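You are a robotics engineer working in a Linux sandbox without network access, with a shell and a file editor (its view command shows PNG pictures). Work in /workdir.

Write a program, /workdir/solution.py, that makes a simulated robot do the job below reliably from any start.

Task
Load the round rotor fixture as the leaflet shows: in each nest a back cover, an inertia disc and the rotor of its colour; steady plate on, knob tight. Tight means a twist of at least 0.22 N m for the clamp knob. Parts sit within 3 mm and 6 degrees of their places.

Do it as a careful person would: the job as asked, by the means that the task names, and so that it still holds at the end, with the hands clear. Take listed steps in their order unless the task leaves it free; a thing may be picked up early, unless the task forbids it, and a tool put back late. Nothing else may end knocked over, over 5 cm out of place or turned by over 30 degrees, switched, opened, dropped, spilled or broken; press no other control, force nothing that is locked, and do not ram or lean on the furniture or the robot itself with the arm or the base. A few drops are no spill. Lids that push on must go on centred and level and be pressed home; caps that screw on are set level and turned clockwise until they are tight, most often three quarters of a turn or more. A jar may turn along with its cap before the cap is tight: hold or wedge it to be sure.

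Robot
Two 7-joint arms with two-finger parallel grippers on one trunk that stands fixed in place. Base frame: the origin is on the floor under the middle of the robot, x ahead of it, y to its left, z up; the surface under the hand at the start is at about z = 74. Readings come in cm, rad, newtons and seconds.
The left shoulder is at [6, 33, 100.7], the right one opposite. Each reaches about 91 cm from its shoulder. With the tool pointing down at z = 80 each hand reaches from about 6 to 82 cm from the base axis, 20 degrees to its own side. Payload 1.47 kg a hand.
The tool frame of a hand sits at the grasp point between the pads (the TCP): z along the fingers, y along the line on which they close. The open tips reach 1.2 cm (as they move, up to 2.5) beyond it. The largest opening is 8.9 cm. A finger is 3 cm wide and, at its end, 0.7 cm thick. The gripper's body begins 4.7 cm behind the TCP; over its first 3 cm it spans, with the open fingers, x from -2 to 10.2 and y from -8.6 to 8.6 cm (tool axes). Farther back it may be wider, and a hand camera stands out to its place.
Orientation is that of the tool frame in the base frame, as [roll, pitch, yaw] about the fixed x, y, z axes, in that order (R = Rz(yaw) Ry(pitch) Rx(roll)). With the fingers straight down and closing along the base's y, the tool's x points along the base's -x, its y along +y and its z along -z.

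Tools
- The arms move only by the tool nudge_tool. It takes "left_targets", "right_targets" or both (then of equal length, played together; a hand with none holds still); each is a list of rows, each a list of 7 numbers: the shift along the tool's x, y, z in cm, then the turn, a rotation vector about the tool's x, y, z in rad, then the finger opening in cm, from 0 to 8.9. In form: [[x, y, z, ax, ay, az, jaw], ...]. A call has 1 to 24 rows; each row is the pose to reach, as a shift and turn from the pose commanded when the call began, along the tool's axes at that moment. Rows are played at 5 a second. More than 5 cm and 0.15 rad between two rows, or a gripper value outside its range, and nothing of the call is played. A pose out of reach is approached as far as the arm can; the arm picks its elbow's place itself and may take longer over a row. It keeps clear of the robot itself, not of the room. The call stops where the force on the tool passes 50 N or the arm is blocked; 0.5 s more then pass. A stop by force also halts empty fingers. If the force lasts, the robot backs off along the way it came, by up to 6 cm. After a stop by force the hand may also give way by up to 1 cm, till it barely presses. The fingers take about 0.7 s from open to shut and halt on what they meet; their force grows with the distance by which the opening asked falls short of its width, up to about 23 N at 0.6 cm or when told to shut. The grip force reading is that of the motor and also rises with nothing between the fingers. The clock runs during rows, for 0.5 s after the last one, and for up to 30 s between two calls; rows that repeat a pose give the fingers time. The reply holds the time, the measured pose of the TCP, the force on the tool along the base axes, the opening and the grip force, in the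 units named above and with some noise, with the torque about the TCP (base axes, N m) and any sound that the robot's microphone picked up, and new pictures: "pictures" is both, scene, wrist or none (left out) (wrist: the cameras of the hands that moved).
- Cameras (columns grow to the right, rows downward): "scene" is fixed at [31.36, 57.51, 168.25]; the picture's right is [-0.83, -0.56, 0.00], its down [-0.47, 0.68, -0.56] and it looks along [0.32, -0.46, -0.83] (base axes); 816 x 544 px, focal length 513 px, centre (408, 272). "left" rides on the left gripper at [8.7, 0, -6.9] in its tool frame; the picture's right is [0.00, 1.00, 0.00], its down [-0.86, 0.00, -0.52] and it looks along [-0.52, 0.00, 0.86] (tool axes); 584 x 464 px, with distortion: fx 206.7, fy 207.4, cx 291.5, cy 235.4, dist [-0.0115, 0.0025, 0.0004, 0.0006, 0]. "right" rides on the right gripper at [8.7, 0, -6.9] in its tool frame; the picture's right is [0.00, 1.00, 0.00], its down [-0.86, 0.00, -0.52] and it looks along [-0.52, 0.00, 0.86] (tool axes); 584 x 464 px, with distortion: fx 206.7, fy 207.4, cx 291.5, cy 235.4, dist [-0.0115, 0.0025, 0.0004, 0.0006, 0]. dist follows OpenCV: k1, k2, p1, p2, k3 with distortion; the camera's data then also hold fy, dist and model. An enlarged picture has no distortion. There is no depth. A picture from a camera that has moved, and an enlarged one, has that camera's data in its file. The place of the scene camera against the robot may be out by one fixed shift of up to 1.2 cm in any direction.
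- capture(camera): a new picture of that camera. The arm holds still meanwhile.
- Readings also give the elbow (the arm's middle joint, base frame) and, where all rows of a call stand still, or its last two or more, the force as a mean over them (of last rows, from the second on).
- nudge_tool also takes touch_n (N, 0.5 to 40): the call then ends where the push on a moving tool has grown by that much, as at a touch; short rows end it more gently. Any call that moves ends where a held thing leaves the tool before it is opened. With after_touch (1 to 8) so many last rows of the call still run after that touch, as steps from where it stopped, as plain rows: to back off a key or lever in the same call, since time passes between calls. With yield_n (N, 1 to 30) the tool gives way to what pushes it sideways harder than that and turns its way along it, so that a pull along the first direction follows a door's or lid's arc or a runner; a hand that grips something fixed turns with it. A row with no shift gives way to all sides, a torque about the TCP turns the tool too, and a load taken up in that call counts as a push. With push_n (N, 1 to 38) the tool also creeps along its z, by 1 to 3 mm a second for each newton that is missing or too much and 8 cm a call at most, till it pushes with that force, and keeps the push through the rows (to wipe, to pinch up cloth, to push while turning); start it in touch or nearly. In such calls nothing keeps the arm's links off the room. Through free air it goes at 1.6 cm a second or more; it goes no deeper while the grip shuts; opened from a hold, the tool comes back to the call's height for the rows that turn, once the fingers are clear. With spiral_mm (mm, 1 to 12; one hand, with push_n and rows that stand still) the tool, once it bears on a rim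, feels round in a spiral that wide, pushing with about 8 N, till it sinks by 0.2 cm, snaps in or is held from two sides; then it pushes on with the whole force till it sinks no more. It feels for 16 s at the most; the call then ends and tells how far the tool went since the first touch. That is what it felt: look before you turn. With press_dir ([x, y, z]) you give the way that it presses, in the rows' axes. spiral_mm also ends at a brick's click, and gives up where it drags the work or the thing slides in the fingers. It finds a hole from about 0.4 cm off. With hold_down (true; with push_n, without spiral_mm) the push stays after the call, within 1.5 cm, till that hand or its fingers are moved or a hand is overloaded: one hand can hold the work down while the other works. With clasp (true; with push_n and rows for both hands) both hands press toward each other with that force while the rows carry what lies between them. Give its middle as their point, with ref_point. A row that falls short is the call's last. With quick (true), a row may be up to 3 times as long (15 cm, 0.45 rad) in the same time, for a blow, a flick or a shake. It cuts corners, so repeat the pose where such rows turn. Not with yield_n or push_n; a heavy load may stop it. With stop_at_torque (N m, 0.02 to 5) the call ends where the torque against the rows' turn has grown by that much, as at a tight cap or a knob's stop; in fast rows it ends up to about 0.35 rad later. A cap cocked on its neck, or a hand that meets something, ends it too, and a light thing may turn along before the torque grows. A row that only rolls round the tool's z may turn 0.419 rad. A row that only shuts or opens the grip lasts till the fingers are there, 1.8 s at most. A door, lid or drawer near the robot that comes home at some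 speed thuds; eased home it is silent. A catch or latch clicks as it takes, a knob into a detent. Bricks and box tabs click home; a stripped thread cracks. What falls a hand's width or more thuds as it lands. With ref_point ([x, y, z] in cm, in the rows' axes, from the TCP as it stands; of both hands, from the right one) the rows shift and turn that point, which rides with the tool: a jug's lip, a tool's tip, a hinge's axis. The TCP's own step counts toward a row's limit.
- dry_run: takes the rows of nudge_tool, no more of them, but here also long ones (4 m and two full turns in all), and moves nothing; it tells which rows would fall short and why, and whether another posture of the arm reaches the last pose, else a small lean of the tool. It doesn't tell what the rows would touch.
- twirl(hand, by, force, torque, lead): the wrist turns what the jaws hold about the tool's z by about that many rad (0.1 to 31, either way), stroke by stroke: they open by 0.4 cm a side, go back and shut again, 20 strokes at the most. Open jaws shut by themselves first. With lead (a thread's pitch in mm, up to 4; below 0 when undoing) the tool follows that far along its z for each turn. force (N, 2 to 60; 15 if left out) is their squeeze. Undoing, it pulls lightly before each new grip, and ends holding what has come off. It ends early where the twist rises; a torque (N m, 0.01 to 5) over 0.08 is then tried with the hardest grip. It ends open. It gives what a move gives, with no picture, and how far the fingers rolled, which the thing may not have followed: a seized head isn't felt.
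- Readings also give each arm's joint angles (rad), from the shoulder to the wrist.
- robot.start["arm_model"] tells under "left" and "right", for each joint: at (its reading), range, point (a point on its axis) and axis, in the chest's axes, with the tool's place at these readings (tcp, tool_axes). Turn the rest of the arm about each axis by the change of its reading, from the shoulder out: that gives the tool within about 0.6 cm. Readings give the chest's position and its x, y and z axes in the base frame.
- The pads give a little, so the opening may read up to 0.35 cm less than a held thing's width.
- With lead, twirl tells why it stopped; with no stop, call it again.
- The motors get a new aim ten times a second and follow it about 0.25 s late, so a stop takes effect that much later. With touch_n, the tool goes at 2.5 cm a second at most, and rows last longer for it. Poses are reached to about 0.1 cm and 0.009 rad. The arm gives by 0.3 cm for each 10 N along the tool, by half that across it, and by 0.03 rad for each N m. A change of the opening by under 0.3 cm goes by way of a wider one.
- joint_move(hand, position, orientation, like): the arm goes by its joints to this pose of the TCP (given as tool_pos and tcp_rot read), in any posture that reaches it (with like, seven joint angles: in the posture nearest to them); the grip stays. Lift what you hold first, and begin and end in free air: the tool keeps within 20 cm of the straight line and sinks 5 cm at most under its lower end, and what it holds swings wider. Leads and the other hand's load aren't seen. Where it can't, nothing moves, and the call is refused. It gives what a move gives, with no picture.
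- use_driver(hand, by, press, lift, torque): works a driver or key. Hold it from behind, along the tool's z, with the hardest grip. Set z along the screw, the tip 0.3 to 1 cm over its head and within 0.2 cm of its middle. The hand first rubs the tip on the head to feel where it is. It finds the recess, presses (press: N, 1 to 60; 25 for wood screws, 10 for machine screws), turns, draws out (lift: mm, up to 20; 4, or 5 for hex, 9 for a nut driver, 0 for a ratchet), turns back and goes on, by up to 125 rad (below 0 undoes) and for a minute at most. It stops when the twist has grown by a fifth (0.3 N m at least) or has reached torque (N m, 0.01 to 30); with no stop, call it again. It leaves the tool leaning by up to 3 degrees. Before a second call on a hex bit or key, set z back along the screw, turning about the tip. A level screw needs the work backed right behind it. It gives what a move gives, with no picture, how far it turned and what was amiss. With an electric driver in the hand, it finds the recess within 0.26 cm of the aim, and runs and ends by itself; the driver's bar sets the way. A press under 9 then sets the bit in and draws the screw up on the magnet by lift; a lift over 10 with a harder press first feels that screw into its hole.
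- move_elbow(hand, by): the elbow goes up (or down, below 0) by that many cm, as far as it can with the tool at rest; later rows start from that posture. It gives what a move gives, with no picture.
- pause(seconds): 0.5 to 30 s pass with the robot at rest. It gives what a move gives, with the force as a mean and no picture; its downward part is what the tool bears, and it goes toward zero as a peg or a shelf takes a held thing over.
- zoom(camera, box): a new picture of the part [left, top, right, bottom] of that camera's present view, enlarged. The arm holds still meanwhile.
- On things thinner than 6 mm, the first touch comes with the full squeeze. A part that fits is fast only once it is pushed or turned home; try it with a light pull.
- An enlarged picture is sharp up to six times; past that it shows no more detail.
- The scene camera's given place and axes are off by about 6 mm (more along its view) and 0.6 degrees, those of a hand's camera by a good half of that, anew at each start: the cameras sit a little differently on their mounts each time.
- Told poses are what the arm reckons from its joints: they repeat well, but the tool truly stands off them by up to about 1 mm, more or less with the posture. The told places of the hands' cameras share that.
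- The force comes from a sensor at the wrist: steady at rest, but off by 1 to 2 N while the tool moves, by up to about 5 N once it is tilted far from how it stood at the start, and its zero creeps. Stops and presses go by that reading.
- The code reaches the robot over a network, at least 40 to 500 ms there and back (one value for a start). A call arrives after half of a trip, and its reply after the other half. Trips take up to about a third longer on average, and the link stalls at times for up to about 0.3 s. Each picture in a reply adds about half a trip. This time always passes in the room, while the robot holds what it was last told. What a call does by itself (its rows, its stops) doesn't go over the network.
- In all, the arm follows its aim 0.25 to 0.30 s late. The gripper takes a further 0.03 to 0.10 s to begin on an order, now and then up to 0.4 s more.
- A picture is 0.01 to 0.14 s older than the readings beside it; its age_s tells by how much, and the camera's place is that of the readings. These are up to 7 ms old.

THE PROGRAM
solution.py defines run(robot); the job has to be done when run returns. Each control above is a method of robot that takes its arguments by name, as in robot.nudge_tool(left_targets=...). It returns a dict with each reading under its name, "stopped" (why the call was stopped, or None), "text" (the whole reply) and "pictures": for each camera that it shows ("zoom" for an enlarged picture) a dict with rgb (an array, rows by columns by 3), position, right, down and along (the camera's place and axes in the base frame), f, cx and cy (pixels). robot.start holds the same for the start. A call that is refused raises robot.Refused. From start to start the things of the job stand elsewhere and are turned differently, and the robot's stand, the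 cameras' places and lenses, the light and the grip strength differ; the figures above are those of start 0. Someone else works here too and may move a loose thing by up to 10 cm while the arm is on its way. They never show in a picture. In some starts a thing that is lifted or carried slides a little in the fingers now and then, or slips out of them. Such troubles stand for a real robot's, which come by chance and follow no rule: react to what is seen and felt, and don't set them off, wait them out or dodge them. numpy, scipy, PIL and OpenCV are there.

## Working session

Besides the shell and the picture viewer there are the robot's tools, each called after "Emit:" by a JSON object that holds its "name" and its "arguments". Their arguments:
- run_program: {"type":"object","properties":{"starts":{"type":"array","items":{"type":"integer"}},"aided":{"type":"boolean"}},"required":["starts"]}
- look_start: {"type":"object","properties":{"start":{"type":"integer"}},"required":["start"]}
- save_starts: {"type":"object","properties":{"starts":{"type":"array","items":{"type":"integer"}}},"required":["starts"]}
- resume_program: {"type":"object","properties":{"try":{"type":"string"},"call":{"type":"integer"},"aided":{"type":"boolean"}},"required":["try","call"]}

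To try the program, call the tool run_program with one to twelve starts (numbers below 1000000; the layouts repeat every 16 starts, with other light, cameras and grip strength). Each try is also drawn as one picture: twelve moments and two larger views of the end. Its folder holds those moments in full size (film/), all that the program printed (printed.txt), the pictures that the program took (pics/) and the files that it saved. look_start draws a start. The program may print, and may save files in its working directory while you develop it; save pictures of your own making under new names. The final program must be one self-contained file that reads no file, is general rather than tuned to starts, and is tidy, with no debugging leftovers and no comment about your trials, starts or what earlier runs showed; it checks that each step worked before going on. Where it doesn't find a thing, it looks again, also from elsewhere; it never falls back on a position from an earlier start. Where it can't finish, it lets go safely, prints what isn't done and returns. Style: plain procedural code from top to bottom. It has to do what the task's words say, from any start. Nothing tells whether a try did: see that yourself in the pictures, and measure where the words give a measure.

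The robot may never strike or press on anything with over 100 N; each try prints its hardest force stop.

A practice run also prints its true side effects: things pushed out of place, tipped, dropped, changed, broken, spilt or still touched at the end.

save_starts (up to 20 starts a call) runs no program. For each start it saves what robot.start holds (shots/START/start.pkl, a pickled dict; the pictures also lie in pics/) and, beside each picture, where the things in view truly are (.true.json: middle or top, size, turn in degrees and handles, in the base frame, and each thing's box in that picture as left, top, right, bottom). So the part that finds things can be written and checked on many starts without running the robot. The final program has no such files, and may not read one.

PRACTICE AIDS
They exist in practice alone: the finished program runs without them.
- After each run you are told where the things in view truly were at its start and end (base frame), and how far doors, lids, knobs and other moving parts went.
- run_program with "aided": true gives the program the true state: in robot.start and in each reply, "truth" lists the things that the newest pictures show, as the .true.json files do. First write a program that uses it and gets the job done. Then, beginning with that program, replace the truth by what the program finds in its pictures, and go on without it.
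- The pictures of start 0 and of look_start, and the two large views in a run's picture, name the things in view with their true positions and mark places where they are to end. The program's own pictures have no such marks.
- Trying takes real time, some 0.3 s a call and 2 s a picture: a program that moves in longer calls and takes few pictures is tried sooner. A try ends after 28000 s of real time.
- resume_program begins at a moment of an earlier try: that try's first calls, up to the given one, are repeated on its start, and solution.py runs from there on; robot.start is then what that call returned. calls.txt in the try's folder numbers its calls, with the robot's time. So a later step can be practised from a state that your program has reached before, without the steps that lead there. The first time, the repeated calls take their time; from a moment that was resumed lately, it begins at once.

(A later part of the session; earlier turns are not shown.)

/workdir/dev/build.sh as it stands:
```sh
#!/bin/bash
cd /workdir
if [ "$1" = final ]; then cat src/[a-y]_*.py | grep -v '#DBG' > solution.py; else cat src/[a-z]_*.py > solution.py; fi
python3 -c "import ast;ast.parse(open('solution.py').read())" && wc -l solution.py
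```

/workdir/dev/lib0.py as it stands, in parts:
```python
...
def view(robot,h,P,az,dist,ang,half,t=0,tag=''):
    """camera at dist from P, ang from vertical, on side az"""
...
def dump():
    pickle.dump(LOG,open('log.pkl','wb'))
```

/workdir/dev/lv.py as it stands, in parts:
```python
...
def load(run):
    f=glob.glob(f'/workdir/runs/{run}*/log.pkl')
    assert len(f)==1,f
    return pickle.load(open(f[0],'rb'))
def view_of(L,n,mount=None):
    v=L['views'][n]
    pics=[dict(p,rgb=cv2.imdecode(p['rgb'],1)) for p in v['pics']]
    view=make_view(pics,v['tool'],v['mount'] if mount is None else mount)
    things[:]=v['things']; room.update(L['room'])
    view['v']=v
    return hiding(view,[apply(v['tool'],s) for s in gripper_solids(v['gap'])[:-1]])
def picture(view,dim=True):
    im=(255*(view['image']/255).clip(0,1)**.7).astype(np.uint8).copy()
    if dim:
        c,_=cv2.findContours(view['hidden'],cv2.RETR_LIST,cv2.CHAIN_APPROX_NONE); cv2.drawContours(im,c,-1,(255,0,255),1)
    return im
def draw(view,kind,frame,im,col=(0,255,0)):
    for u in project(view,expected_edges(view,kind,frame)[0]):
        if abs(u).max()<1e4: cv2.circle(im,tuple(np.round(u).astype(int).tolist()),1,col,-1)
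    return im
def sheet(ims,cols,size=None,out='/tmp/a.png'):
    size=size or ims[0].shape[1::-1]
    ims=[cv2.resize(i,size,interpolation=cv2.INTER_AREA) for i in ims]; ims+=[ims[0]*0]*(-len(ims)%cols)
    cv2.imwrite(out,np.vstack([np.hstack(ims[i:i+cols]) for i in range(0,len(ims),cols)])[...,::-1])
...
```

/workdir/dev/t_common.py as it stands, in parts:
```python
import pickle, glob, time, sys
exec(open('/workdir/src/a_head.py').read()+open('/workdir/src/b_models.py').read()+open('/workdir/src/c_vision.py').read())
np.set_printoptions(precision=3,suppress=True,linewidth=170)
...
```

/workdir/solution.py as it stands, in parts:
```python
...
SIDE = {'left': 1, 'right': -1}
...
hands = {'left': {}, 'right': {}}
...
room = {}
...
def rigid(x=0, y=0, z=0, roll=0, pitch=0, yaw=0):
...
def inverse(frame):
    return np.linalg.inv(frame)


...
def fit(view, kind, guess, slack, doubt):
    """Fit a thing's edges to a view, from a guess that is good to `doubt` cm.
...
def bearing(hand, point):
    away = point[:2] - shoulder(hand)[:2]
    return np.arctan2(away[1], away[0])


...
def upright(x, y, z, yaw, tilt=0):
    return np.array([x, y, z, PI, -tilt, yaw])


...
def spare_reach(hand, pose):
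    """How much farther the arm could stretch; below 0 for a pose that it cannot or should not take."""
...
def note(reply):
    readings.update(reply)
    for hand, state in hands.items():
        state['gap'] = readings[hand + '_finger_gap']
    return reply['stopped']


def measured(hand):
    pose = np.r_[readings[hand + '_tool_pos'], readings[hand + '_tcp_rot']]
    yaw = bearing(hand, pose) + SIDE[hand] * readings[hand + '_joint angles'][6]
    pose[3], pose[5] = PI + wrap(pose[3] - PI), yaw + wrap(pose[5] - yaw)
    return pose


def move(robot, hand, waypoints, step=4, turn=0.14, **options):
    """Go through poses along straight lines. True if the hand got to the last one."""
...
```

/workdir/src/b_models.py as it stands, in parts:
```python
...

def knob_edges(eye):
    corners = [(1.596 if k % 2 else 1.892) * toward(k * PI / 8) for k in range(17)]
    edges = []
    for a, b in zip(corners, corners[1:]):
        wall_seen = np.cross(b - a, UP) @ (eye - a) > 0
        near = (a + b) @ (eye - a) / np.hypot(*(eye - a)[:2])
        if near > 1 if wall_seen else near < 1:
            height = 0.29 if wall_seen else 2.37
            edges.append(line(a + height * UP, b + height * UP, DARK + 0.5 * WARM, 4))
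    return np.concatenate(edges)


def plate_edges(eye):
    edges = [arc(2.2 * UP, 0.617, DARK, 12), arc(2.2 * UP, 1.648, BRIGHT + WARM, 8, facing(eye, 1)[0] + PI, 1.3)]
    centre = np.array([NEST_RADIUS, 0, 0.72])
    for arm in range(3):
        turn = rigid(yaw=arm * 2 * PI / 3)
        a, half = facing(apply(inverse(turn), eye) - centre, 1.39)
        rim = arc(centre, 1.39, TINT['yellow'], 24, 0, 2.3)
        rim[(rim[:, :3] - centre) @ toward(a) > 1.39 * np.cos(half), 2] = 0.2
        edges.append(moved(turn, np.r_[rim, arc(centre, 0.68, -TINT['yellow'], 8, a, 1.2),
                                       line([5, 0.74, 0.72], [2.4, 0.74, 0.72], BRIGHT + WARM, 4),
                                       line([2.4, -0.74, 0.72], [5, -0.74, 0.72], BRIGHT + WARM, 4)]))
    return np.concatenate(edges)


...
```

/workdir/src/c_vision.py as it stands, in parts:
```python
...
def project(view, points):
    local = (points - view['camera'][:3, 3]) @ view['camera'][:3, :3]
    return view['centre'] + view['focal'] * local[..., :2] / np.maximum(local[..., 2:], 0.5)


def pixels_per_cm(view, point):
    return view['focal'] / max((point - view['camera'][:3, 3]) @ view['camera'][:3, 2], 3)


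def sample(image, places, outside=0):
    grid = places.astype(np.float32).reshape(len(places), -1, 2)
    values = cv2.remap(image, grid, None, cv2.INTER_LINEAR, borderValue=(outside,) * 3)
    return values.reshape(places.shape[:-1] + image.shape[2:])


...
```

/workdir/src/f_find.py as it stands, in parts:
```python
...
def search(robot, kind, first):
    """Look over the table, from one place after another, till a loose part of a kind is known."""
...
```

```bash
cd /workdir; head -30 /tmp/mon.txt; for s in 4 5 6 7 9; do echo == $s; awk '/plan plate/{p=1}p' runs/016_start$s/trace.txt | grep -v "seen " | cut -c1-260 | head -26; done
```

```text
15:01:22
Mem:            3984         317        3566          13         322        3667
  PID   RSS %CPU     TIME CMD
    1 12992  0.2 00:00:47 /process_api --firecracker-init --addr 0.0.0.0:2024 --max-ws-buffer-size 32768 --block-local-connections --log-vsock-port 50
  446  5124  0.0 00:00:00 bash /dev/fd/3
 3444  4140  0.0 00:00:00 bash -c for i in $(seq 400); do date +%T; free -m | sed -n 2p; ps -eo pid,rss,pcpu,time,cmd --sort=-rss | head -5 | cut -c1-
15:01:52
Mem:            3984         293        3625          13         287        3691
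  PID   RSS %CPU     TIME CMD
    1 12992  0.2 00:00:47 /process_api --firecracker-init --addr 0.0.0.0:2024 --max-ws-buffer-size 32768 --block-local-connections --log-vsock-port 50
  446  5124  0.0 00:00:00 bash /dev/fd/3
 3444  4140  0.0 00:00:00 bash -c for i in $(seq 400); do date +%T; free -m | sed -n 2p; ps -eo pid,rss,pcpu,time,cmd --sort=-rss | head -5 | cut -c1-
15:02:22
Mem:            3984         261        3780          13         133        3723
  PID   RSS %CPU     TIME CMD
    1 12992  0.2 00:00:47 /process_api --firecracker-init --addr 0.0.0.0:2024 --max-ws-buffer-size 32768 --block-local-connections --log-vsock-port 50
  446  5124  0.0 00:00:00 bash /dev/fd/3
 3444  4140  0.0 00:00:00 bash -c for i in $(seq 400); do date +%T; free -m | sed -n 2p; ps -eo pid,rss,pcpu,time,cmd --sort=-rss | head -5 | cut -c1-
15:02:52
Mem:            3984         698        3174          13         334        3286
  PID   RSS %CPU     TIME CMD
15:03:22
Mem:            3984        1016        2833          13         357        2968
== 4
405 === plan plate 0 right [ 35.727 -24.61   77.566   3.141  -0.      0.643] direct True cost -0.3
407 go right [ 35.727 -24.61   82.316   3.141  -0.      0.643] via [55. -5. 95.] [ 36. -25.  95.]
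412   #37 pick plate q 0.75 at [ 35.74 -24.64  74.08] off [-0.03 -0.01 -0.03] [-0.    -0.    -0.002] ERR [1.34 1.06 0.08]
417 gripped plate right gap 3.4 err [-0.009  0.026  0.037] [1.0, 0.6, 0.0]
418 go right [58.51   0.56  95.281  3.144  0.     1.042] via [ 36. -25.  97.] [59.  1. 97.]
425   #38 held plate q 0.71 at [58.51  0.54 91.77] off [-0.01  0.   -0.04] [ 0.001  0.002 -0.001] ERR [0.81 1.44 0.07]
425   #38 base plate q 0.39 at [58.48  0.55 76.65] off [-0.01  0.    0.  ] [-0. -0.  0.] 
425 line up plate [-0.012  0.001  0.04  -0.002  0.     0.001]
436 lower plate 0 [-0.018  0.029 -0.001] [1.0, 0.9, 0.0] 3.4
441   #39 placed plate q 0.59 at [58.48  0.57 86.83] off [ 0.01  0.02 -0.02] [-0.     0.     0.004] ERR [0.78 1.47 0.03]
441 checkpoint 227
441 === plan knob 0 right [ 54.165 -42.51   77.108   3.142  -0.     -0.518] direct True cost -2.1
443 go right [ 54.165 -42.51   82.508   3.142  -0.     -0.518] via [58.  1. 94.] [ 54. -43.  94.]
448   #40 pick knob q 0.71 at [ 54.24 -42.57  74.11] off [ 0.03 -0.09 -0.01] [ 0.     0.    -0.002] ERR [0.04 0.03 0.11]
454 gripped knob right gap 3.49 err [-0.071  0.016 -0.038] [1.1, 0.4, -0.1]
455 go right [58.435  0.522 95.182  3.14   0.004  0.392] via [ 54. -43.  97.] [58.  1. 97.]
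464   #41 held knob q 0.83 at [57.94  0.24 91.7 ] off [-0.61 -0.25 -0.59] [ 0.001 -0.001 -0.   ] ERR [-0.57 -0.26 -0.5 ]
464   #41 base knob q 0.14 at [58.5   0.54 76.65] off [ 0.01 -0.01 -0.  ] [-0. -0. -0.] 
464 line up knob [0.618 0.247 0.585 0.    0.001 0.   ]
467   #42 held knob q 0.83 at [58.47  0.49 92.24] off [-0. -0. -0.] [ 0.    -0.001  0.   ] ERR [-0.63 -0.22 -0.46]
467   #42 base knob q 0.14 at [58.49  0.54 76.65] off [ 0.   -0.01 -0.  ] [-0. -0. -0.] 
467 line up knob [ 0.007  0.003  0.     0.     0.001 -0.   ]
473 lower knob 0 [0.04  0.028 1.073] [0.7, 0.2, 0.1] 3.49
494 twirl the grip shut on nothing ['heard: thud, thud', 'fingers rolled: 2.443', 'strokes: 2', 'stopped: the grip shut on nothing'] [58.97   0.93  93.26   3.145  0.007  1.084]
498   #43 placed knob NOT FOUND
498   #43 astray knob q 0.23 at [58.42  0.73 89.23] off [-0.07  0.19  0.18] [ 0.033  0.007 -0.01 ] ERR [-44.17 -39.91  14.63]
== 5
409 === plan plate 0 right [ 48.349 -30.339  77.5     3.142  -0.      1.037] direct True cost -1.2
411 go right [ 48.349 -30.339  82.25    3.142  -0.      1.037] via [55. -5. 95.] [ 48. -30.  95.]
415   #39 pick plate q 0.61 at [ 48.39 -30.25  74.02] off [ 0.04  0.09 -0.03] [-0.    -0.    -0.001] ERR [ 0.89 -1.35  0.02]
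419 gripped plate right gap 3.35 err [-0.01   0.044  0.036] [-0.3, 0.2, -0.2]
420 go right [58.534  0.546 95.195  3.138  0.003  1.047] via [ 48. -30.  97.] [59.  1. 97.]
427   #40 held plate q 0.72 at [58.63  0.46 91.8 ] off [-0.03 -0.   -0.08] [-0.003  0.002 -0.   ] ERR [ 0.82 -1.44 -0.  ]
427   #40 base plate q 0.44 at [58.5   0.51 76.58] off [-0.02  0.01  0.  ] [-0.  0.  0.] 
427 line up plate [ 0.001 -0.004  0.085 -0.    -0.003  0.   ]
437 lower plate 0 [ 0.055  0.018 -0.03 ] [-0.2, 0.3, 0.2] 3.35
440   #41 placed plate q 0.52 at [58.56  0.54 86.77] off [ 0.06  0.03 -0.01] [-0.     0.    -0.006] ERR [ 0.86 -1.36 -0.03]
440 checkpoint 245
440 === plan knob 0 right [ 55.543 -48.228  77.034   3.142  -0.     -0.51 ] direct True cost -2.4
442 go right [ 55.543 -48.228  82.434   3.142  -0.     -0.51 ] via [59.  1. 94.] [ 56. -48.  94.]
447   #42 pick knob q 0.73 at [ 55.68 -48.27  74.04] off [ 0.08 -0.12 -0.  ] [ 0.  0. -0.] ERR [ 0.08 -0.07  0.04]
452 gripped knob right gap 3.48 err [ 0.009  0.02  -0.02 ] [-0.2, 0.1, 0.1]
453 go right [58.541  0.515 95.135  3.141  0.005  0.392] via [ 56. -48.  97.] [59.  1. 97.]
461   #43 held knob q 0.83 at [57.86  0.23 91.68] off [-0.72 -0.27 -0.62] [-0.    -0.001  0.007] ERR [-0.54 -0.17 -0.52]
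461   #43 base knob q 0.14 at [58.53  0.52 76.57] off [0.01 0.02 0.  ] [0.    0.    0.001] 
461 line up knob [ 0.729  0.266  0.622  0.     0.001 -0.007]
464   #44 held knob q 0.83 at [58.5   0.45 92.2 ] off [-0.   -0.   -0.01] [-0.    -0.001  0.001] ERR [-0.61 -0.25 -0.6 ]
464   #44 base knob q 0.13 at [58.53  0.53 76.58] off [-0.    0.03  0.  ] [0.    0.    0.001] 
464 line up knob [ 0.008 -0.     0.007  0.001  0.001 -0.001]
469 lower knob 0 [0.063 0.009 1.056] [-0.3, 0.2, 0.5] 3.48
490 twirl the grip shut on nothing ['heard: thud', 'fingers rolled: 2.618', 'strokes: 2', 'stopped: the grip shut on nothing'] [59.32   0.81  93.34   3.14   0.003  0.904]
493   #45 placed knob NOT FOUND
493   #45 astray knob q 0.23 at [58.77  0.9  89.6 ] off [0.24 0.39 0.63] [ 0.055 -0.102  0.025] ERR [ -1.15 -60.67  15.79]
== 6
401 === plan plate 0 right [ 56.76  -24.395  77.426   3.142   0.      0.272] direct True cost -1.1
403 go right [ 56.76  -24.395  82.176   3.142   0.      0.272] via [ 60. -10.  94.] [ 57. -24.  94.]
406   #38 pick plate q 0.76 at [ 56.76 -24.4   74.  ] off [-0.   -0.    0.03] [ 0.     0.    -0.001] ERR [1.56 0.4  0.  ]
410 gripped plate right gap 3.39 err [-0.01   0.059  0.002] [0.0, 0.1, 0.5]
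412 go right [63.556 -4.482 95.233  3.147  0.002  1.047] via [ 57. -24.  95.] [64. -4. 95.]
417   #39 held plate q 0.73 at [63.46 -4.5  91.68] off [0.02 0.04 0.  ] [-0.002  0.001  0.003] ERR [ 0.86  1.51 -0.02]
417   #39 base plate q 0.36 at [63.5  -4.48 76.62] off [-0.02  0.02  0.  ] [ 0.     0.    -0.001] 
417 line up plate [-0.047 -0.029 -0.     0.    -0.002 -0.003]
426 lower plate 0 [ 0.041  0.001 -0.023] [0.4, 0.1, 0.6] 3.39
430   #40 placed plate q 0.62 at [63.58 -4.47 86.8 ] off [ 0.08  0.02 -0.01] [-0.     0.    -0.003] ERR [0.88 1.44 0.  ]
430 checkpoint 244
430 === plan knob 0 right [ 56.136 -49.883  76.959   3.142  -0.     -0.448] direct True cost -2.5
431 go right [ 56.136 -49.883  82.359   3.142  -0.     -0.448] via [64. -5. 94.] [ 56. -50.  94.]
436   #41 pick knob q 0.80 at [ 56.16 -49.86  73.97] off [0.03 0.   0.01] [-0.    -0.    -0.002] ERR [ 0.06 -0.06 -0.03]
441 gripped knob right gap 3.47 err [ 0.145 -0.005 -0.045] [-0.1, 0.0, 0.5]
442 go right [63.64  -4.45  95.152  3.142  0.002  0.395] via [ 56. -50.  97.] [64. -4. 97.]
450   #42 held knob q 0.92 at [62.92 -4.73 91.73] off [-0.64 -0.24 -0.45] [-0.    -0.001  0.019] ERR [-0.58 -0.22 -0.57]
450   #42 base knob q 0.22 at [63.54 -4.5  76.62] off [0.01 0.01 0.  ] [0. 0. 0.] 
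450 line up knob [ 0.656  0.226  0.45   0.001  0.001 -0.019]
452   #43 held knob q 0.90 at [63.52 -4.51 92.25] off [ 0. -0.  0.] [-0.    -0.001  0.001] ERR [-0.58 -0.21 -0.45]
452   #43 base knob q 0.21 at [63.51 -4.48 76.62] off [-0.02  0.03  0.  ] [ 0.  0. -0.] 
452 line up knob [-0.025  0.022 -0.001  0.001  0.001 -0.001]
458 lower knob 0 [0.019 0.022 1.108] [-0.1, 0.1, 1.0] 3.47
478 twirl the grip shut on nothing ['heard: thud, thud', 'fingers rolled: 2.967', 'strokes: 2', 'stopped: the grip shut on nothing'] [64.28  -4.07  93.15   3.141  0.007  0.546]
482   #44 placed knob NOT FOUND
482   #44 astray knob q 0.05 at [63.51 -4.33 89.32] off [0.01 0.14 0.3 ] [0.02  0.041 0.109] ERR [ 31.56 -60.85  15.12]
== 7
423 === plan plate 0 right [ 41.881 -32.435  77.455   3.142  -0.     -0.63 ] direct True cost -1.4
425 go right [ 41.881 -32.435  82.205   3.142  -0.     -0.63 ] via [ 60. -15.  94.] [ 42. -32.  94.]
429   #38 pick plate q 0.74 at [ 41.88 -32.48  73.99] off [-0.03  0.04 -0.01] [ 0.  0. -0.] ERR [ 1.38 -0.98 -0.01]
434 gripped plate right gap 3.39 err [-0.032 -0.011  0.082] [-0.3, 0.3, -0.3]
435 go right [63.507 -9.485 95.284  3.138  0.004  1.044] via [ 42. -32.  95.] [64. -9. 95.]
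441   #39 held plate q 0.69 at [63.4  -9.42 91.85] off [0.   0.   0.01] [-0.004  0.002  0.   ] ERR [ 0.8   1.48 -0.05]
441   #39 base plate q 0.46 at [63.5  -9.45 76.62] off [-0.02  0.02  0.  ] [-0. -0. -0.] 
441 line up plate [-0.032  0.007 -0.004  0.    -0.004 -0.001]
452 lower plate 0 [0.055 0.048 0.009] [-0.1, 0.4, -0.1] 3.39
456   #40 placed plate q 0.59 at [63.55 -9.37 86.8 ] off [ 0.05  0.08 -0.02] [-0.     0.     0.002] ERR [0.85 1.53 0.  ]
456 checkpoint 243
456 === plan knob 0 right [ 69.775 -49.039  76.984   3.142  -0.      0.138] direct True cost -2.4
457 go right [ 69.775 -49.039  82.384   3.142  -0.      0.138] via [63. -9. 94.] [ 70. -49.  94.]
462   #41 pick knob q 0.72 at [ 69.82 -49.08  73.99] off [ 0.02 -0.06 -0.  ] [-0.     0.    -0.001] ERR [ 0.02  0.02 -0.01]
467 gripped knob right gap 3.47 err [-0.064  0.016 -0.08 ] [0.1, 0.2, -0.7]
469 go right [63.47  -9.5   95.127  3.142  0.     0.391] via [ 70. -49.  97.] [ 63. -10.  97.]
476   #42 held knob q 0.87 at [62.93 -9.7  91.69] off [-0.6  -0.24 -0.5 ] [ 0.001 -0.    -0.005] ERR [-0.48 -0.19 -0.51]
476   #42 base knob q 0.23 at [63.52 -9.47 76.62] off [-0.    0.01 -0.  ] [ 0. -0. -0.] 
476 line up knob [ 0.593  0.25   0.495 -0.     0.001  0.005]
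479   #43 held knob q 0.85 at [63.49 -9.51 92.16] off [-0.01 -0.01 -0.01] [ 0.001 -0.    -0.003] ERR [-0.51 -0.2  -0.54]
479   #43 base knob q 0.20 at [63.52 -9.48 76.62] off [-0. -0. -0.] [-0. -0. -0.] 
479 line up knob [ 0.02   0.007  0.01  -0.001  0.001  0.003]
485 lower knob 0 [0.037 0.014 1.088] [0.0, 0.6, 0.2] 3.47
506 twirl the grip shut on nothing ['heard: thud', 'fingers rolled: 3.142', 'strokes: 2', 'stopped: the grip shut on nothing'] [64.14  -9.15  93.17   3.14   0.002  0.409]
510   #44 placed knob NOT FOUND
510   #44 astray knob q 0.07 at [ 63.94 -10.    88.92] off [ 0.41 -0.53 -0.1 ] [ 0.046 -0.031  0.107] ERR [-12.6   -4.26  14.51]
== 9
510 === plan plate 0 right [ 42.91  -25.508  77.503   3.142  -0.     -0.794] direct True cost -0.9
512 go right [ 42.91  -25.508  82.253   3.142  -0.     -0.794] via [ 55. -10.  95.] [ 43. -26.  95.]
517   #44 pick plate q 0.71 at [ 42.92 -25.56  74.03] off [-0.01 -0.05 -0.02] [ 0.     0.    -0.001] ERR [0.52 1.54 0.03]
521 gripped plate right gap 3.37 err [ 0.011 -0.017 -0.011] [0.1, -0.5, -0.2]
522 go right [58.551 -4.453 95.214  3.141 -0.005  1.047] via [ 43. -26.  97.] [59. -4. 97.]
528   #45 held plate q 0.73 at [58.59 -4.44 91.77] off [0.   0.02 0.  ] [-0.001 -0.     0.004] ERR [-1.6   0.05 -0.03]
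528   #45 base plate q 0.36 at [58.51 -4.47 76.61] off [-0.04 -0.    0.  ] [-0. -0. -0.] 
528 line up plate [-0.04  -0.026  0.002  0.001 -0.001 -0.004]
538 lower plate 0 [ 0.029  0.048 -0.026] [0.0, -0.4, -0.1] 3.37
542   #46 placed plate q 0.60 at [58.52 -4.42 86.8 ] off [ 0.02  0.06 -0.01] [-0.     0.     0.002] ERR [-1.58  0.08 -0.  ]
542 go right [ 34.    -44.    106.      3.142   0.      0.   ] via [ 59.  -4. 106.] [ 34. -44. 106.]
547 go left [ 34.     44.    106.      3.142   0.      0.   ] via [ 34.  44. 106.] [ 34.  44. 106.]
```

```bash
cd /workdir; cat > /tmp/t1.py <<'EOF'
__name__='x'
exec(open('/workdir/dev/lv.py').read())
ims=[]
for r,n in (('016_start4',40),('016_start4',41),('016_start6',42),('016_start7',42)):
    L=load(r); view=view_of(L,n); im=picture(view); tag,kind,frame,guess,q=view['v']['shows'][0]
    draw(view,kind,frame,im); draw(view,kind,guess,im,(255,0,0)); ims.append(im); print(view['focal'])
sheet(ims,2,(730,578))
EOF
python3 /tmp/t1.py
```

```text
1095.6
626.1
631.8
619.5
```

View /tmp/a.png

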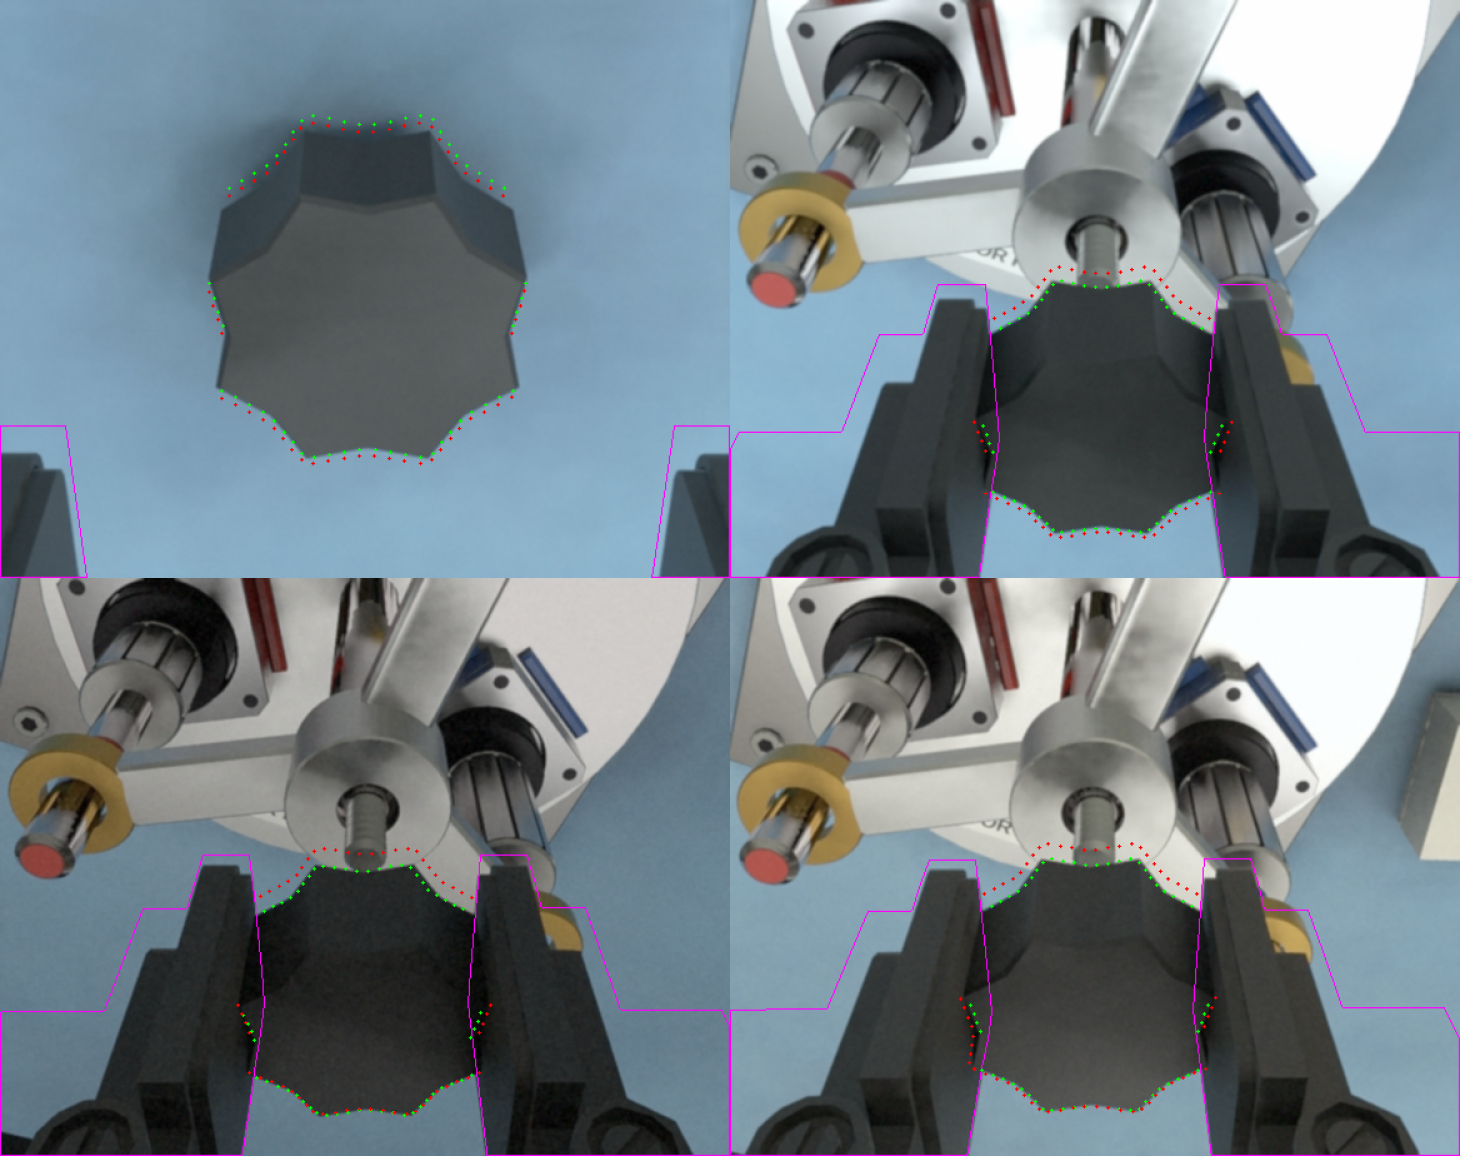

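```bash
cd /workdir; cat > dev/events.py <<'EOF'
import sys,glob,re
for f in sorted(sum([glob.glob(f'/workdir/runs/{r}*/trace.txt') for r in sys.argv[1:]],[]),key=lambda f:(f.split('/')[3][:3],int(f.split('start')[1].split('/')[0]))):
    T=open(f).read().split('\n'); print('==',f.split('/')[3],'carries',sum('gripped' in l for l in T),'end',T[-2].split()[0])
    last=None
    for l in T:
        if 'gripped' in l: last=l.split()
        t=l.split()[0] if l else ''
        m=re.search(r'held (\w+) q ([\d.]+) at \[(.*?)\] off \[(.*?)\] \[(.*?)\]',l)
        if m:
            off=list(map(float,m[4].split())); rot=list(map(float,m[5].split()))
            if (max(map(abs,off))>.22 or max(map(abs,rot[:2]))>.03 or float(m[2])<.6): print('   slide',l[:170])
        elif 'STOP' in l: print('   ',last and last[2],last and int(t)-int(last[0]),'s after grip:',l.replace('; the commanded pose is now the measured one','')[:230])
        elif any(k in l for k in ('NOT FOUND','NO ROUTE','astray','Error','press','NOTE')): print('   ',l[:170])
EOF
python3 dev/events.py 016 | grep -v knob
```

```text
== 016_start4 carries 11 end 652
== 016_start5 carries 12 end 627
   slide 135   #14 held cover q 0.75 at [55.25  6.33 78.22] off [ 0.02 -0.03 -0.29] [-0.005 -0.    -0.001] ERR [0.05 0.03 0.12]
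    cover 3 s after grip: 157 STOP left stopped in row 3 (left hand): the held thing left the tool [52.046 20.159 79.875  3.142  0.001  0.108] [-0.006  0.001 -0.035 -0.001 -0.001  0.002] [0.3, 0.3, 0.0]
    294 press stopped in row 3 (left hand): it sank and bears again, or is held from [0.2, 0.6, 0.0]
== 016_start6 carries 12 end 610
    289 press stopped in row 3 (left hand): it sank and bears again, or is held from [2.0, -1.7, 1.1]
== 016_start7 carries 12 end 542
== 016_start8 carries 11 end 628
    94   #10 pick cover NOT FOUND
    disc 12 s after grip: 227 STOP right None [70.587 -4.218 80.475  3.141 -0.005  0.521] [ 0.063  0.048  0.475  0.    -0.004 -0.001] [-0.1, 0.3, 4.5]
    disc 15 s after grip: 230 STOP right None [70.65  -4.17  84.3    3.141 -0.008  0.521] [-0.01  -0.05  -0.51   0.     0.001  0.001] [-0.3, 0.1, -0.6]
    268   #27 pick disc NOT FOUND
== 016_start9 carries 12 end 547
   slide 111   #11 held cover q 0.79 at [65.33 -4.48 77.99] off [ 0.09  0.   -0.42] [-0.001 -0.07   0.006] ERR [0.06 0.02 0.09]
    134   #12 pick cover NOT FOUND
    190 press no stop [-3.8, -9.5, 8.4]
    208 press no stop [3.5, -5.0, 7.4]
    cover 52 s after grip: 212 STOP right None [65.617 -4.463 83.29   3.14  -0.001  0.029] [-0.387  0.403 -0.58   0.003  0.011  0.027] [0.0, -0.8, 0.4]
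    cover 5 s after grip: 233 STOP left stopped in row 16 (left hand): the held thing left the tool [55.084  1.533 81.294  3.145 -0.002  2.094] [-0.824  2.627  2.996  0.003  0.004 -0.246] [0.5, 0.2, -0.3]
   slide 364   #29 held disc q 0.93 at [55.15  1.2  79.27] off [-0.07  0.01 -0.44] [0.003 0.007 0.   ] ERR [ 0.05  0.01 -0.03]
== 016_start10 carries 11 end 512
    254 press stopped in row 3 (left hand): it sank and bears again, or is held from [-1.0, 0.7, 2.6]
   slide 318   #32 held red q 0.94 at [55.23 16.38 80.4 ] off [ 0.08  0.02 -3.55] [-0.    -0.003  0.   ] ERR [0.   0.05 0.15]
== 016_start11 carries 8 end 439
    cover 2 s after grip: 101 STOP left stopped in row 3 (left hand): the held thing left the tool [56.818 38.211 79.81   3.142 -0.001  0.203] [-0.018 -0.031  0.05  -0.    -0.004 -0.002] [-0.1, 0.2, 0.2]
    124   #12 pick cover NOT FOUND
   slide 178   #18 held cover q 0.75 at [55.25  6.29 78.08] off [-0.02 -0.06 -0.4 ] [-0.002 -0.017  0.001] ERR [ 0.05 -0.02 -0.02]
    cover 4 s after grip: 200 STOP left stopped in row 12 (left hand): the held thing left the tool [53.263 -4.184 84.258  3.14   0.    -2.034] [ 1.747 29.274 -0.038  0.006 -0.002  1.364] [-0.2, -1.5, -0.2]
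    disc 5 s after grip: 308 STOP left stopped in row 18 (left hand): the held thing left the tool [55.23  -5.627 82.736  3.141 -0.002 -1.568] [-3.37   2.337  4.964 -0.005  0.     0.06 ] [0.1, 0.0, -1.5]
```

```bash
cd /workdir; echo == 8; awk '$1>=86 && $1<=125 || $1>=205 && $1<=300' runs/016_start8/trace.txt | grep -v "checkpoint" | cut -c1-190; echo == 9;  awk '$1>=100 && $1<=275' runs/016_start9/trace.txt | grep -v "checkpoint\| go \|seen" | cut -c1-190; for s in 5 6 10; do grep -B4 -A2 press runs/016_start$s/trace.txt | cut -c1-170; done
```

```text
== 8
87 go right [51.772 13.907 81.59   3.142 -0.     1.542] via [ 34. -44. 106.] [ 52.  14. 103.]
94   #10 pick cover NOT FOUND
94 go right [ 49.    -32.    118.      3.142   0.     -1.571] via [ 52.  14. 104.] [ 49. -32. 118.]
102   seen right plate [ 46.426 -26.476  74.089] 158 q 0.96
102   seen right red [ 75.94  -35.342  74.689] 2 q 0.89
102   seen right holder [ 73.914 -29.702  74.091] -70 q 0.83
102   seen right yellow [ 71.858 -24.091  74.69 ] -3 q 0.83
102   seen right blue [ 73.893 -29.717  74.689] -4 q 0.82
102   seen right cover [59.002 14.534 74.089] 3 q 0.72
102   seen right disc [ 45.729 -10.896  74.09 ] -3 q 0.70
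102   seen right cover [66.312 13.603 74.09 ] 50 q 0.70
102   seen right knob [ 59.791 -20.58   74.088] 0 q 0.55
102 === plan cover 0 right [58.553 14.513 76.91   3.142 -0.     3.187] direct True cost 6.8
111 go right [58.553 14.513 81.59   3.142 -0.     3.187] via [ 49. -32. 118.] [59. 15. 87.]
120   #12 pick cover q 0.90 at [58.9  14.73 74.02] off [-0.09  0.2  -0.07] [0.    0.001 0.002] ERR [-0.    0.03  0.02]
125 gripped cover right gap 5.67 err [0.019 0.029 0.006] [-0.4, -0.2, 0.1]
205 go right [ 46.131 -10.694  81.414   3.142   0.      0.466] via [ 34. -44. 106.] [ 46. -11. 106.]
210   #21 pick disc q 1.00 at [ 45.77 -10.82  74.09] off [ 0.04  0.08 -0.  ] [-0.  0.  0.] ERR [ 0.07 -0.02  0.09]
215 gripped disc right gap 4.2 err [-0.011 -0.029  0.009] [0.1, 0.2, -0.1]
216 go right [70.498 -4.283 82.556  3.142  0.002  0.521] via [ 46. -11.  88.] [ 69. -14.  88.] [70. -4. 88.]
222   #22 held disc q 0.91 at [70.05 -4.59 79.45] off [-0.08  0.   -0.21] [0.001 0.007 0.   ] ERR [ 0.05  0.01 -0.05]
222   #22 base disc q 0.33 at [70.15 -4.47 76.59] off [ 0.    0.   -0.01] [ 0.  0. -0.] ERR [ 0.05 -0.07 -0.01]
222 line up disc [ 0.089  0.065  0.218 -0.001 -0.007  0.   ]
227 STOP right None [70.587 -4.218 80.475  3.141 -0.005  0.521] [ 0.063  0.048  0.475  0.    -0.004 -0.001] [-0.1, 0.3, 4.5]
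227 lower disc 0 [ 0.063  0.048 -0.025] [-0.1, 0.3, 4.5] 4.2
230 STOP right None [70.65  -4.17  84.3    3.141 -0.008  0.521] [-0.01  -0.05  -0.51   0.     0.001  0.001] [-0.3, 0.1, -0.6]
231   #23 placed disc q 0.86 at [70.19 -4.43 77.9 ] off [0.05 0.02 0.  ] [ 0.  0. -0.] ERR [-0.01 -0.03  0.  ]
231 === plan disc 1 left [74.886 25.307 77.064  3.142  0.    -0.011] direct True cost 0.5
232 go right [ 34.    -44.    106.      3.142   0.      0.   ] via [71. -4. 88.] [ 62. -14. 106.] [ 34. -44. 106.]
237 go left [74.886 25.307 81.414  3.142  0.    -0.011] via [ 34.  44. 106.] [75. 25. 94.]
242   #24 pick disc q 0.64 at [74.36 25.29 74.09] off [-0.08 -0.02  0.  ] [ 0. -0. -0.] ERR [-0.04 -0.01  0.09]
248 gripped disc left gap 4.2 err [ 0.052 -0.006  0.075] [-0.8, 0.0, 2.0]
249 go left [60.227  1.763 82.802  3.141  0.001  1.574] via [75. 25. 83.] [60.  2. 83.]
254   #25 held disc q 0.96 at [60.29  1.35 79.79] off [ 0.03 -0.03 -0.06] [0.002 0.005 0.   ] ERR [ 0.09 -0.05  0.19]
254   #25 base disc q 0.36 at [60.25  1.21 76.75] off [-0.02  0.02 -0.  ] [ 0.     0.    -0.003] ERR [0.05 0.01 0.15]
254 line up disc [-0.018 -0.115  0.067 -0.002 -0.005  0.   ]
259 lower disc 0 [ 0.051 -0.048 -0.029] [0.0, 0.0, 0.5] 4.2
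262   #26 placed disc q 0.93 at [60.31  1.18 78.07] off [-0.02 -0.07  0.  ] [ 0. -0. -0.] ERR [ 0.11 -0.02  0.17]
262 === plan disc 2 left [77.384 34.619 77.064  3.142 -0.     1.275] direct True cost 1.1
263 go left [77.384 34.619 81.414  3.142 -0.     1.275] via [60.  2. 84.] [77. 35. 83.]
268   #27 pick disc NOT FOUND
268 go left [ 49.     32.    118.      3.142   0.      1.571] via [77. 35. 82.] [ 49.  32. 118.]
274   seen left disc [77.294 34.171 74.09 ] 2 q 0.98
274   seen left holder [75.533 58.6   74.09 ] -0 q 0.63
274 === plan disc 2 left [77.308 33.721 77.064  3.142 -0.    -1.539] direct True cost 1.3
281 go left [77.308 33.721 81.414  3.142 -0.    -1.539] via [ 49.  32. 118.] [77. 34. 84.]
289   #29 pick disc q 1.00 at [77.23 34.25 74.09] off [-0.07  0.08 -0.  ] [-0. -0. -0.] ERR [0.03 0.15 0.09]
294 gripped disc left gap 4.2 err [-0.001  0.052  0.006] [-0.1, 0.0, 0.2]
296 go left [ 60.26  -10.529  82.79    3.143   0.001  -1.568] via [77. 34. 84.] [48. -7. 84.] [ 60. -11.  84.]
== 9
103 gripped cover left gap 5.71 err [ 0.021  0.018 -0.057] [0.2, -0.1, 0.2]
111   #11 held cover q 0.79 at [65.33 -4.48 77.99] off [ 0.09  0.   -0.42] [-0.001 -0.07   0.006] ERR [0.06 0.02 0.09]
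111   #11 base cover q 0.37 at [58.58 -4.51 76.67] off [-0.01  0.02 -0.01] [ 0. -0. -0.] 
111 line up cover None
119 set down cover [40.    -6.    74.046] True
122 === plan cover 0 right [40.45  -6.    76.866  3.142 -0.    -0.   ] direct True cost 1.9
134   #12 pick cover NOT FOUND
141 === plan cover 0 right [35.803 -8.661 76.866  3.142  0.     0.028] direct True cost 1.8
156   #14 pick cover q 0.90 at [35.36 -8.65 73.99] off [ 0.    0.02 -0.06] [-0.    -0.    -0.002] ERR [ 0.06  0.05 -0.01]
160 gripped cover right gap 5.68 err [-0.046 -0.063 -0.01 ] [-0.3, -0.9, 1.2]
168   #15 held cover q 0.76 at [65.16 -4.51 78.37] off [-0.04  0.01 -0.02] [-0.008 -0.003 -0.001] ERR [ 0.06 -0.   -0.03]
168   #15 base cover q 0.28 at [58.58 -4.45 76.61] off [ 0.04  0.01 -0.  ] [ 0.  0. -0.] 
168 line up cover [ 0.092 -0.023  0.017  0.008  0.003  0.001]
173 lower cover 0 [-0.026  0.041  0.433] [0.0, -0.5, 0.6] 5.68
190 press no stop [-3.8, -9.5, 8.4]
191 lower cover 1 [0.01  0.01  0.253] [-0.4, -0.7, 1.0] 5.68
208 press no stop [3.5, -5.0, 7.4]
208 lower cover 2 [0.    0.    0.163] [3.5, -5.0, 7.4] 5.68
212 STOP right None [65.617 -4.463 83.29   3.14  -0.001  0.029] [-0.387  0.403 -0.58   0.003  0.011  0.027] [0.0, -0.8, 0.4]
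213   #16 placed cover q 0.64 at [65.12 -4.47 76.58] off [-0.07 -0.01 -0.02] [-0.   -0.    0.03] ERR [ 0.02  0.03 -0.02]
213 === plan cover 1 left [46.914 22.02  76.868  3.142  0.     0.163] direct True cost 3.5
224   #17 pick cover q 0.91 at [46.5  21.96 74.01] off [ 0.03  0.   -0.04] [-0. -0. -0.] ERR [ 0.1  -0.04  0.01]
228 gripped cover left gap 5.68 err [-0.041  0.011 -0.011] [0.1, -0.2, 0.5]
233 STOP left stopped in row 16 (left hand): the held thing left the tool; the commanded pose is now the measured one [55.084  1.533 81.294  3.145 -0.002  2.094] [-0.824  2.627  2.996  0.003
241 === plan cover 1 right [51.295 13.64  76.868  3.142  0.     0.112] direct True cost 3.5
256   #19 pick cover q 0.91 at [50.8  13.61 74.  ] off [ 0.02  0.04 -0.05] [-0.     0.    -0.002] ERR [ 0.    0.01 -0.  ]
261 gripped cover right gap 5.68 err [ 0.013 -0.036  0.013] [0.0, -1.1, 0.3]
268   #20 held cover q 0.78 at [55.26  1.32 78.44] off [-0.01  0.01  0.01] [-0.002  0.     0.   ] ERR [ 0.06  0.02 -0.06]
268   #20 base cover q 0.17 at [58.49 -4.45 76.59] off [-0.06  0.02 -0.02] [0.    0.    0.001] 
268 line up cover [ 0.012  0.016 -0.009  0.002 -0.    -0.   ]
273 lower cover 0 [ 0.008 -0.038 -0.037] [0.0, -0.9, 0.1] 5.68
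276   #28 held disc q 0.90 at [55.18 -5.05 79.91] off [-0.   -0.03  0.07] [-0.004  0.005 -0.   ] ERR [-0.02  0.14  0.11]
276   #28 base disc q 0.36 at [55.29 -5.22 76.7 ] off [0.07 0.08 0.  ] [-0.    -0.     0.001] ERR [-0.01 -0.02  0.1 ]
276 line up disc [ 0.048 -0.083 -0.064  0.004 -0.005 -0.   ]
280 lower disc 0 [-0.052  0.037  0.252] [1.0, 0.1, -1.4] 4.16
294 press stopped in row 3 (left hand): it sank and bears again, or is held from [0.2, 0.6, 0.0]
294 lower disc 1 [ 0.     0.    -0.018] [0.2, 0.6, 0.0] 4.16
297   #29 placed disc q 0.92 at [55.34 -5.1  78.02] off [-0.1   0.08 -0.  ] [ 0. -0. -0.] ERR [0.04 0.   0.12]
276   #27 held disc q 0.93 at [ 60.28 -10.04  79.53] off [-0.03 -0.04 -0.07] [0.001 0.005 0.   ] ERR [ 0.08  0.16 -0.07]
276   #27 base disc q 0.34 at [ 60.31 -10.18  76.51] off [0.07 0.08 0.  ] [0.    0.    0.001] ERR [ 0.11  0.02 -0.09]
276 line up disc [ 0.057 -0.133  0.074 -0.001 -0.005 -0.   ]
280 lower disc 0 [ 0.002 -0.014  0.248] [-0.8, 0.9, 0.3] 4.19
289 press stopped in row 3 (left hand): it sank and bears again, or is held from [2.0, -1.7, 1.1]
289 lower disc 1 [ 0.     0.    -0.032] [2.0, -1.7, 1.1] 4.19
293   #28 placed disc q 0.94 at [ 60.17 -10.01  77.82] off [-0.2  -0.09 -0.  ] [ 0.  0. -0.] ERR [ 0.07  0.09 -0.08]
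239   #26 held disc q 0.91 at [55.2   4.87 79.55] off [-0.01 -0.03 -0.06] [-0.001  0.006 -0.   ] ERR [-0.1   0.06 -0.05]
239   #26 base disc q 0.37 at [55.15  4.73 76.56] off [0.1  0.05 0.01] [-0.    -0.    -0.012] ERR [-0.05  0.03 -0.04]
239 line up disc [ 0.064 -0.119  0.061  0.001 -0.006  0.   ]
245 lower disc 0 [0.015 0.003 0.282] [-0.7, 0.6, -1.0] 4.2
254 press stopped in row 3 (left hand): it sank and bears again, or is held from [-1.0, 0.7, 2.6]
254 lower disc 1 [ 0.     0.    -0.068] [-1.0, 0.7, 2.6] 4.2
258   #27 placed disc q 0.93 at [55.24  4.92 77.84] off [-0.19  0.09 -0.  ] [ 0.  0. -0.] ERR [-0.06  0.02 -0.06]
```

```bash
cd /workdir; cat > /tmp/t1.py <<'EOF'
__name__='x'
exec(open('/workdir/dev/lv.py').read())
ims=[]
for r in ('016_start5','016_start6','016_start7','016_start8','016_start10','016_start4'):
    L=load(r)
    tr=[t for v in L['views'][-12:] for t in (v['truth'] or []) if 'knob' in t['name']][-1]; print(r,tr)
    p=np.array(tr['centre']); c=[]
    for v in L['views'][-9:]:
        view=view_of(L,v['n']); u=project(view,p); s=pixels_per_cm(view,p)
        if sample(view['hidden'],u[None,None],1)[0,0]==0:
            c.append((s,cv2.getRectSubPix(picture(view,False),(int(7*s),int(7*s)),tuple(map(float,u)))))
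    ims+=[i for s,i in sorted(c,key=lambda x:-x[0])[:3]]
sheet(ims,6,(240,240))
EOF
python3 /tmp/t1.py
```

```text
016_start5 {'name': 'clamp knob', 'centre': [59.8, 61.5, 75.0], 'size': [3.5, 3.5, 2.4], 'yaw': -3.0, 'tilt': 14, 'foot_top_z': [73.4, 76.6]}
016_start6 {'name': 'clamp knob', 'centre': [32.0, 56.5, 75.4], 'size': [3.5, 3.5, 2.4], 'yaw': 89.0, 'tilt': 90, 'foot_top_z': [73.1, 77.7]}
016_start7 {'name': 'clamp knob', 'centre': [76.5, -5.8, 75.6], 'size': [3.5, 3.5, 2.4], 'yaw': -14.0, 'tilt': 42, 'foot_top_z': [73.3, 77.8]}
016_start8 {'name': 'clamp knob', 'centre': [88.2, 45.7, 75.2], 'size': [3.5, 3.5, 2.4], 'yaw': -126.0, 'tilt': 0, 'foot_top_z': [74.0, 76.4]}
016_start10 {'name': 'clamp knob', 'centre': [30.9, 71.2, 75.4], 'size': [3.5, 3.5, 2.4], 'yaw': -157.0, 'tilt': 72, 'foot_top_z': [73.1, 77.6]}
016_start4 {'name': 'clamp knob', 'centre': [102.6, 40.6, 75.8], 'size': [3.5, 3.5, 2.4], 'yaw': -146.0, 'tilt': 90, 'foot_top_z': [73.9, 77.6]}
```

View /tmp/a.png

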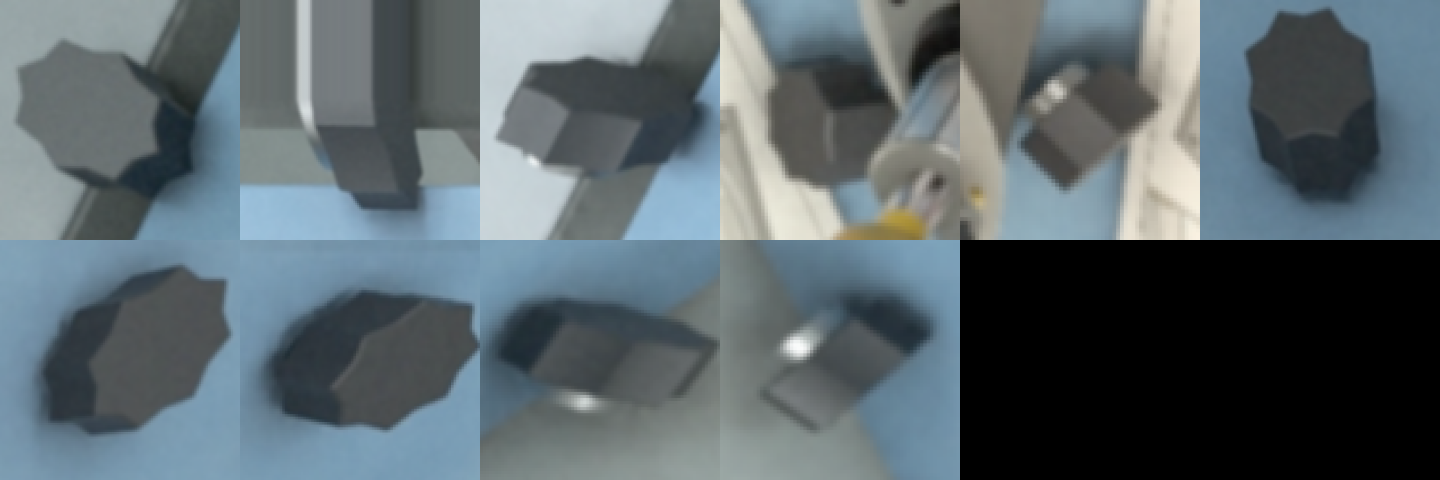

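```bash
cd /workdir; cat > dev/exp_reach.py <<'EOF'

def plain_run(robot):
    note(robot.start)
    for hand, state in hands.items():
        state.update(aim=measured(hand), jaw=8.9, load=None)
    for hand in hands:
        move(robot, hand, [upright(34, 44 * SIDE[hand], 106, 0)])
    rng = np.random.default_rng(int(abs(robot.start['left_tool_pos'][0] * 1000)))
    out = []
    while len(out) < 330:
        hand = ('left', 'right')[len(out) % 2]
        p = np.array([rng.uniform(30, 80), SIDE[hand] * rng.uniform(-18, 60), rng.choice([77, 77, 86, 93])])
        pose = upright(*p, bearing(hand, p) + rng.uniform(-3, 3), rng.choice([-1, 1]) * rng.uniform(0.3, 1.15))
        if spare_reach(hand, np.r_[pose[:5], pose[5]]) < -5: continue
        aim = hands[hand]['aim']
        way = list(np.linspace(aim, np.r_[pose[:2], 96, pose[3:]], 9)[1:]) + [pose]
        rows = [np.r_[s[:3, 3], Rotation.from_matrix(s[:3, :3]).as_rotvec(), 8.9].tolist() for s in [inverse(rigid(*aim)) @ rigid(*w) for w in way]]
        try: r = robot.dry_run(**{hand + '_targets': rows})
        except robot.Refused as e: r = {'text': 'REFUSED ' + str(e)}
        out.append((hand, pose, {k: v for k, v in r.items() if k != 'pictures'}))
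    pickle.dump((out, robot.start['arm_model']), open('reach.pkl', 'wb'))
    room['table'] = 74
EOF
dev/build.sh; cat dev/exp_reach.py >> solution.py
cat > /tmp/t1.py <<'EOF'
__name__='x'
exec(open('/workdir/dev/lv.py').read())
src=open('/workdir/src/b_models.py').read()
V=[]
for r in ('016_start4','016_start5','016_start6','016_start7','016_start8','016_start10'):
    L=load(r)
    for v in L['views']:
        if v['shows'] and v['shows'][0][0]=='pick knob' and v['shows'][0][2] is not None: V.append((view_of(L,v['n']),v['shows'][0][2]))
for lo in (.4,.5,.55,.6,.65,.7,.8):
    exec(src[src.index('def knob_edges'):src.index('def plate_edges')].replace('0.29',str(lo)))
    ms=[fit(v,'knob',f,(1,1,1,1e-3,1e-3,.3),.3) for v,f in V]
    print(lo,np.array([m['quality'] for m in ms]),np.array([m['frame'][2,3]-f[2,3] for m,(v,f) in zip(ms,V)]))
EOF
python3 /tmp/t1.py; grep "knob" runs/016_start9/trace.txt
```

```text
1210 solution.py
0.4 [0.929 0.714 0.875 0.867 0.804 0.893] [-0.455 -0.262 -0.405 -0.401 -0.48  -0.332]
0.5 [1.    0.821 0.911 0.95  0.929 0.964] [-0.317 -0.377 -0.258 -0.263 -0.334 -0.211]
0.55 [1.    0.911 0.946 1.    0.929 0.964] [-0.251 -0.306 -0.191 -0.195 -0.272 -0.148]
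0.6 [1.    0.911 0.946 1.    0.946 0.964] [-0.193 -0.237 -0.125 -0.127 -0.208 -0.087]
0.65 [1.    0.929 0.946 1.    0.946 0.964] [-0.135 -0.164 -0.058 -0.067 -0.148 -0.026]
0.7 [0.982 0.929 0.964 1.    0.964 0.946] [-0.083 -0.099  0.006 -0.013 -0.091  0.033]
0.8 [0.982 0.929 0.964 1.    0.964 0.946] [0.022 0.027 0.125 0.096 0.027 0.15 ]
72   seen left knob [85.816  5.764 74.046] 11 q 0.55
72   seen right knob [ 60.312 -42.355  74.044] 20 q 0.97
141   seen right knob [ 60.377 -42.33   74.044] 20 q 0.97
241   seen left knob [85.868  5.744 74.046] 12 q 0.55
```

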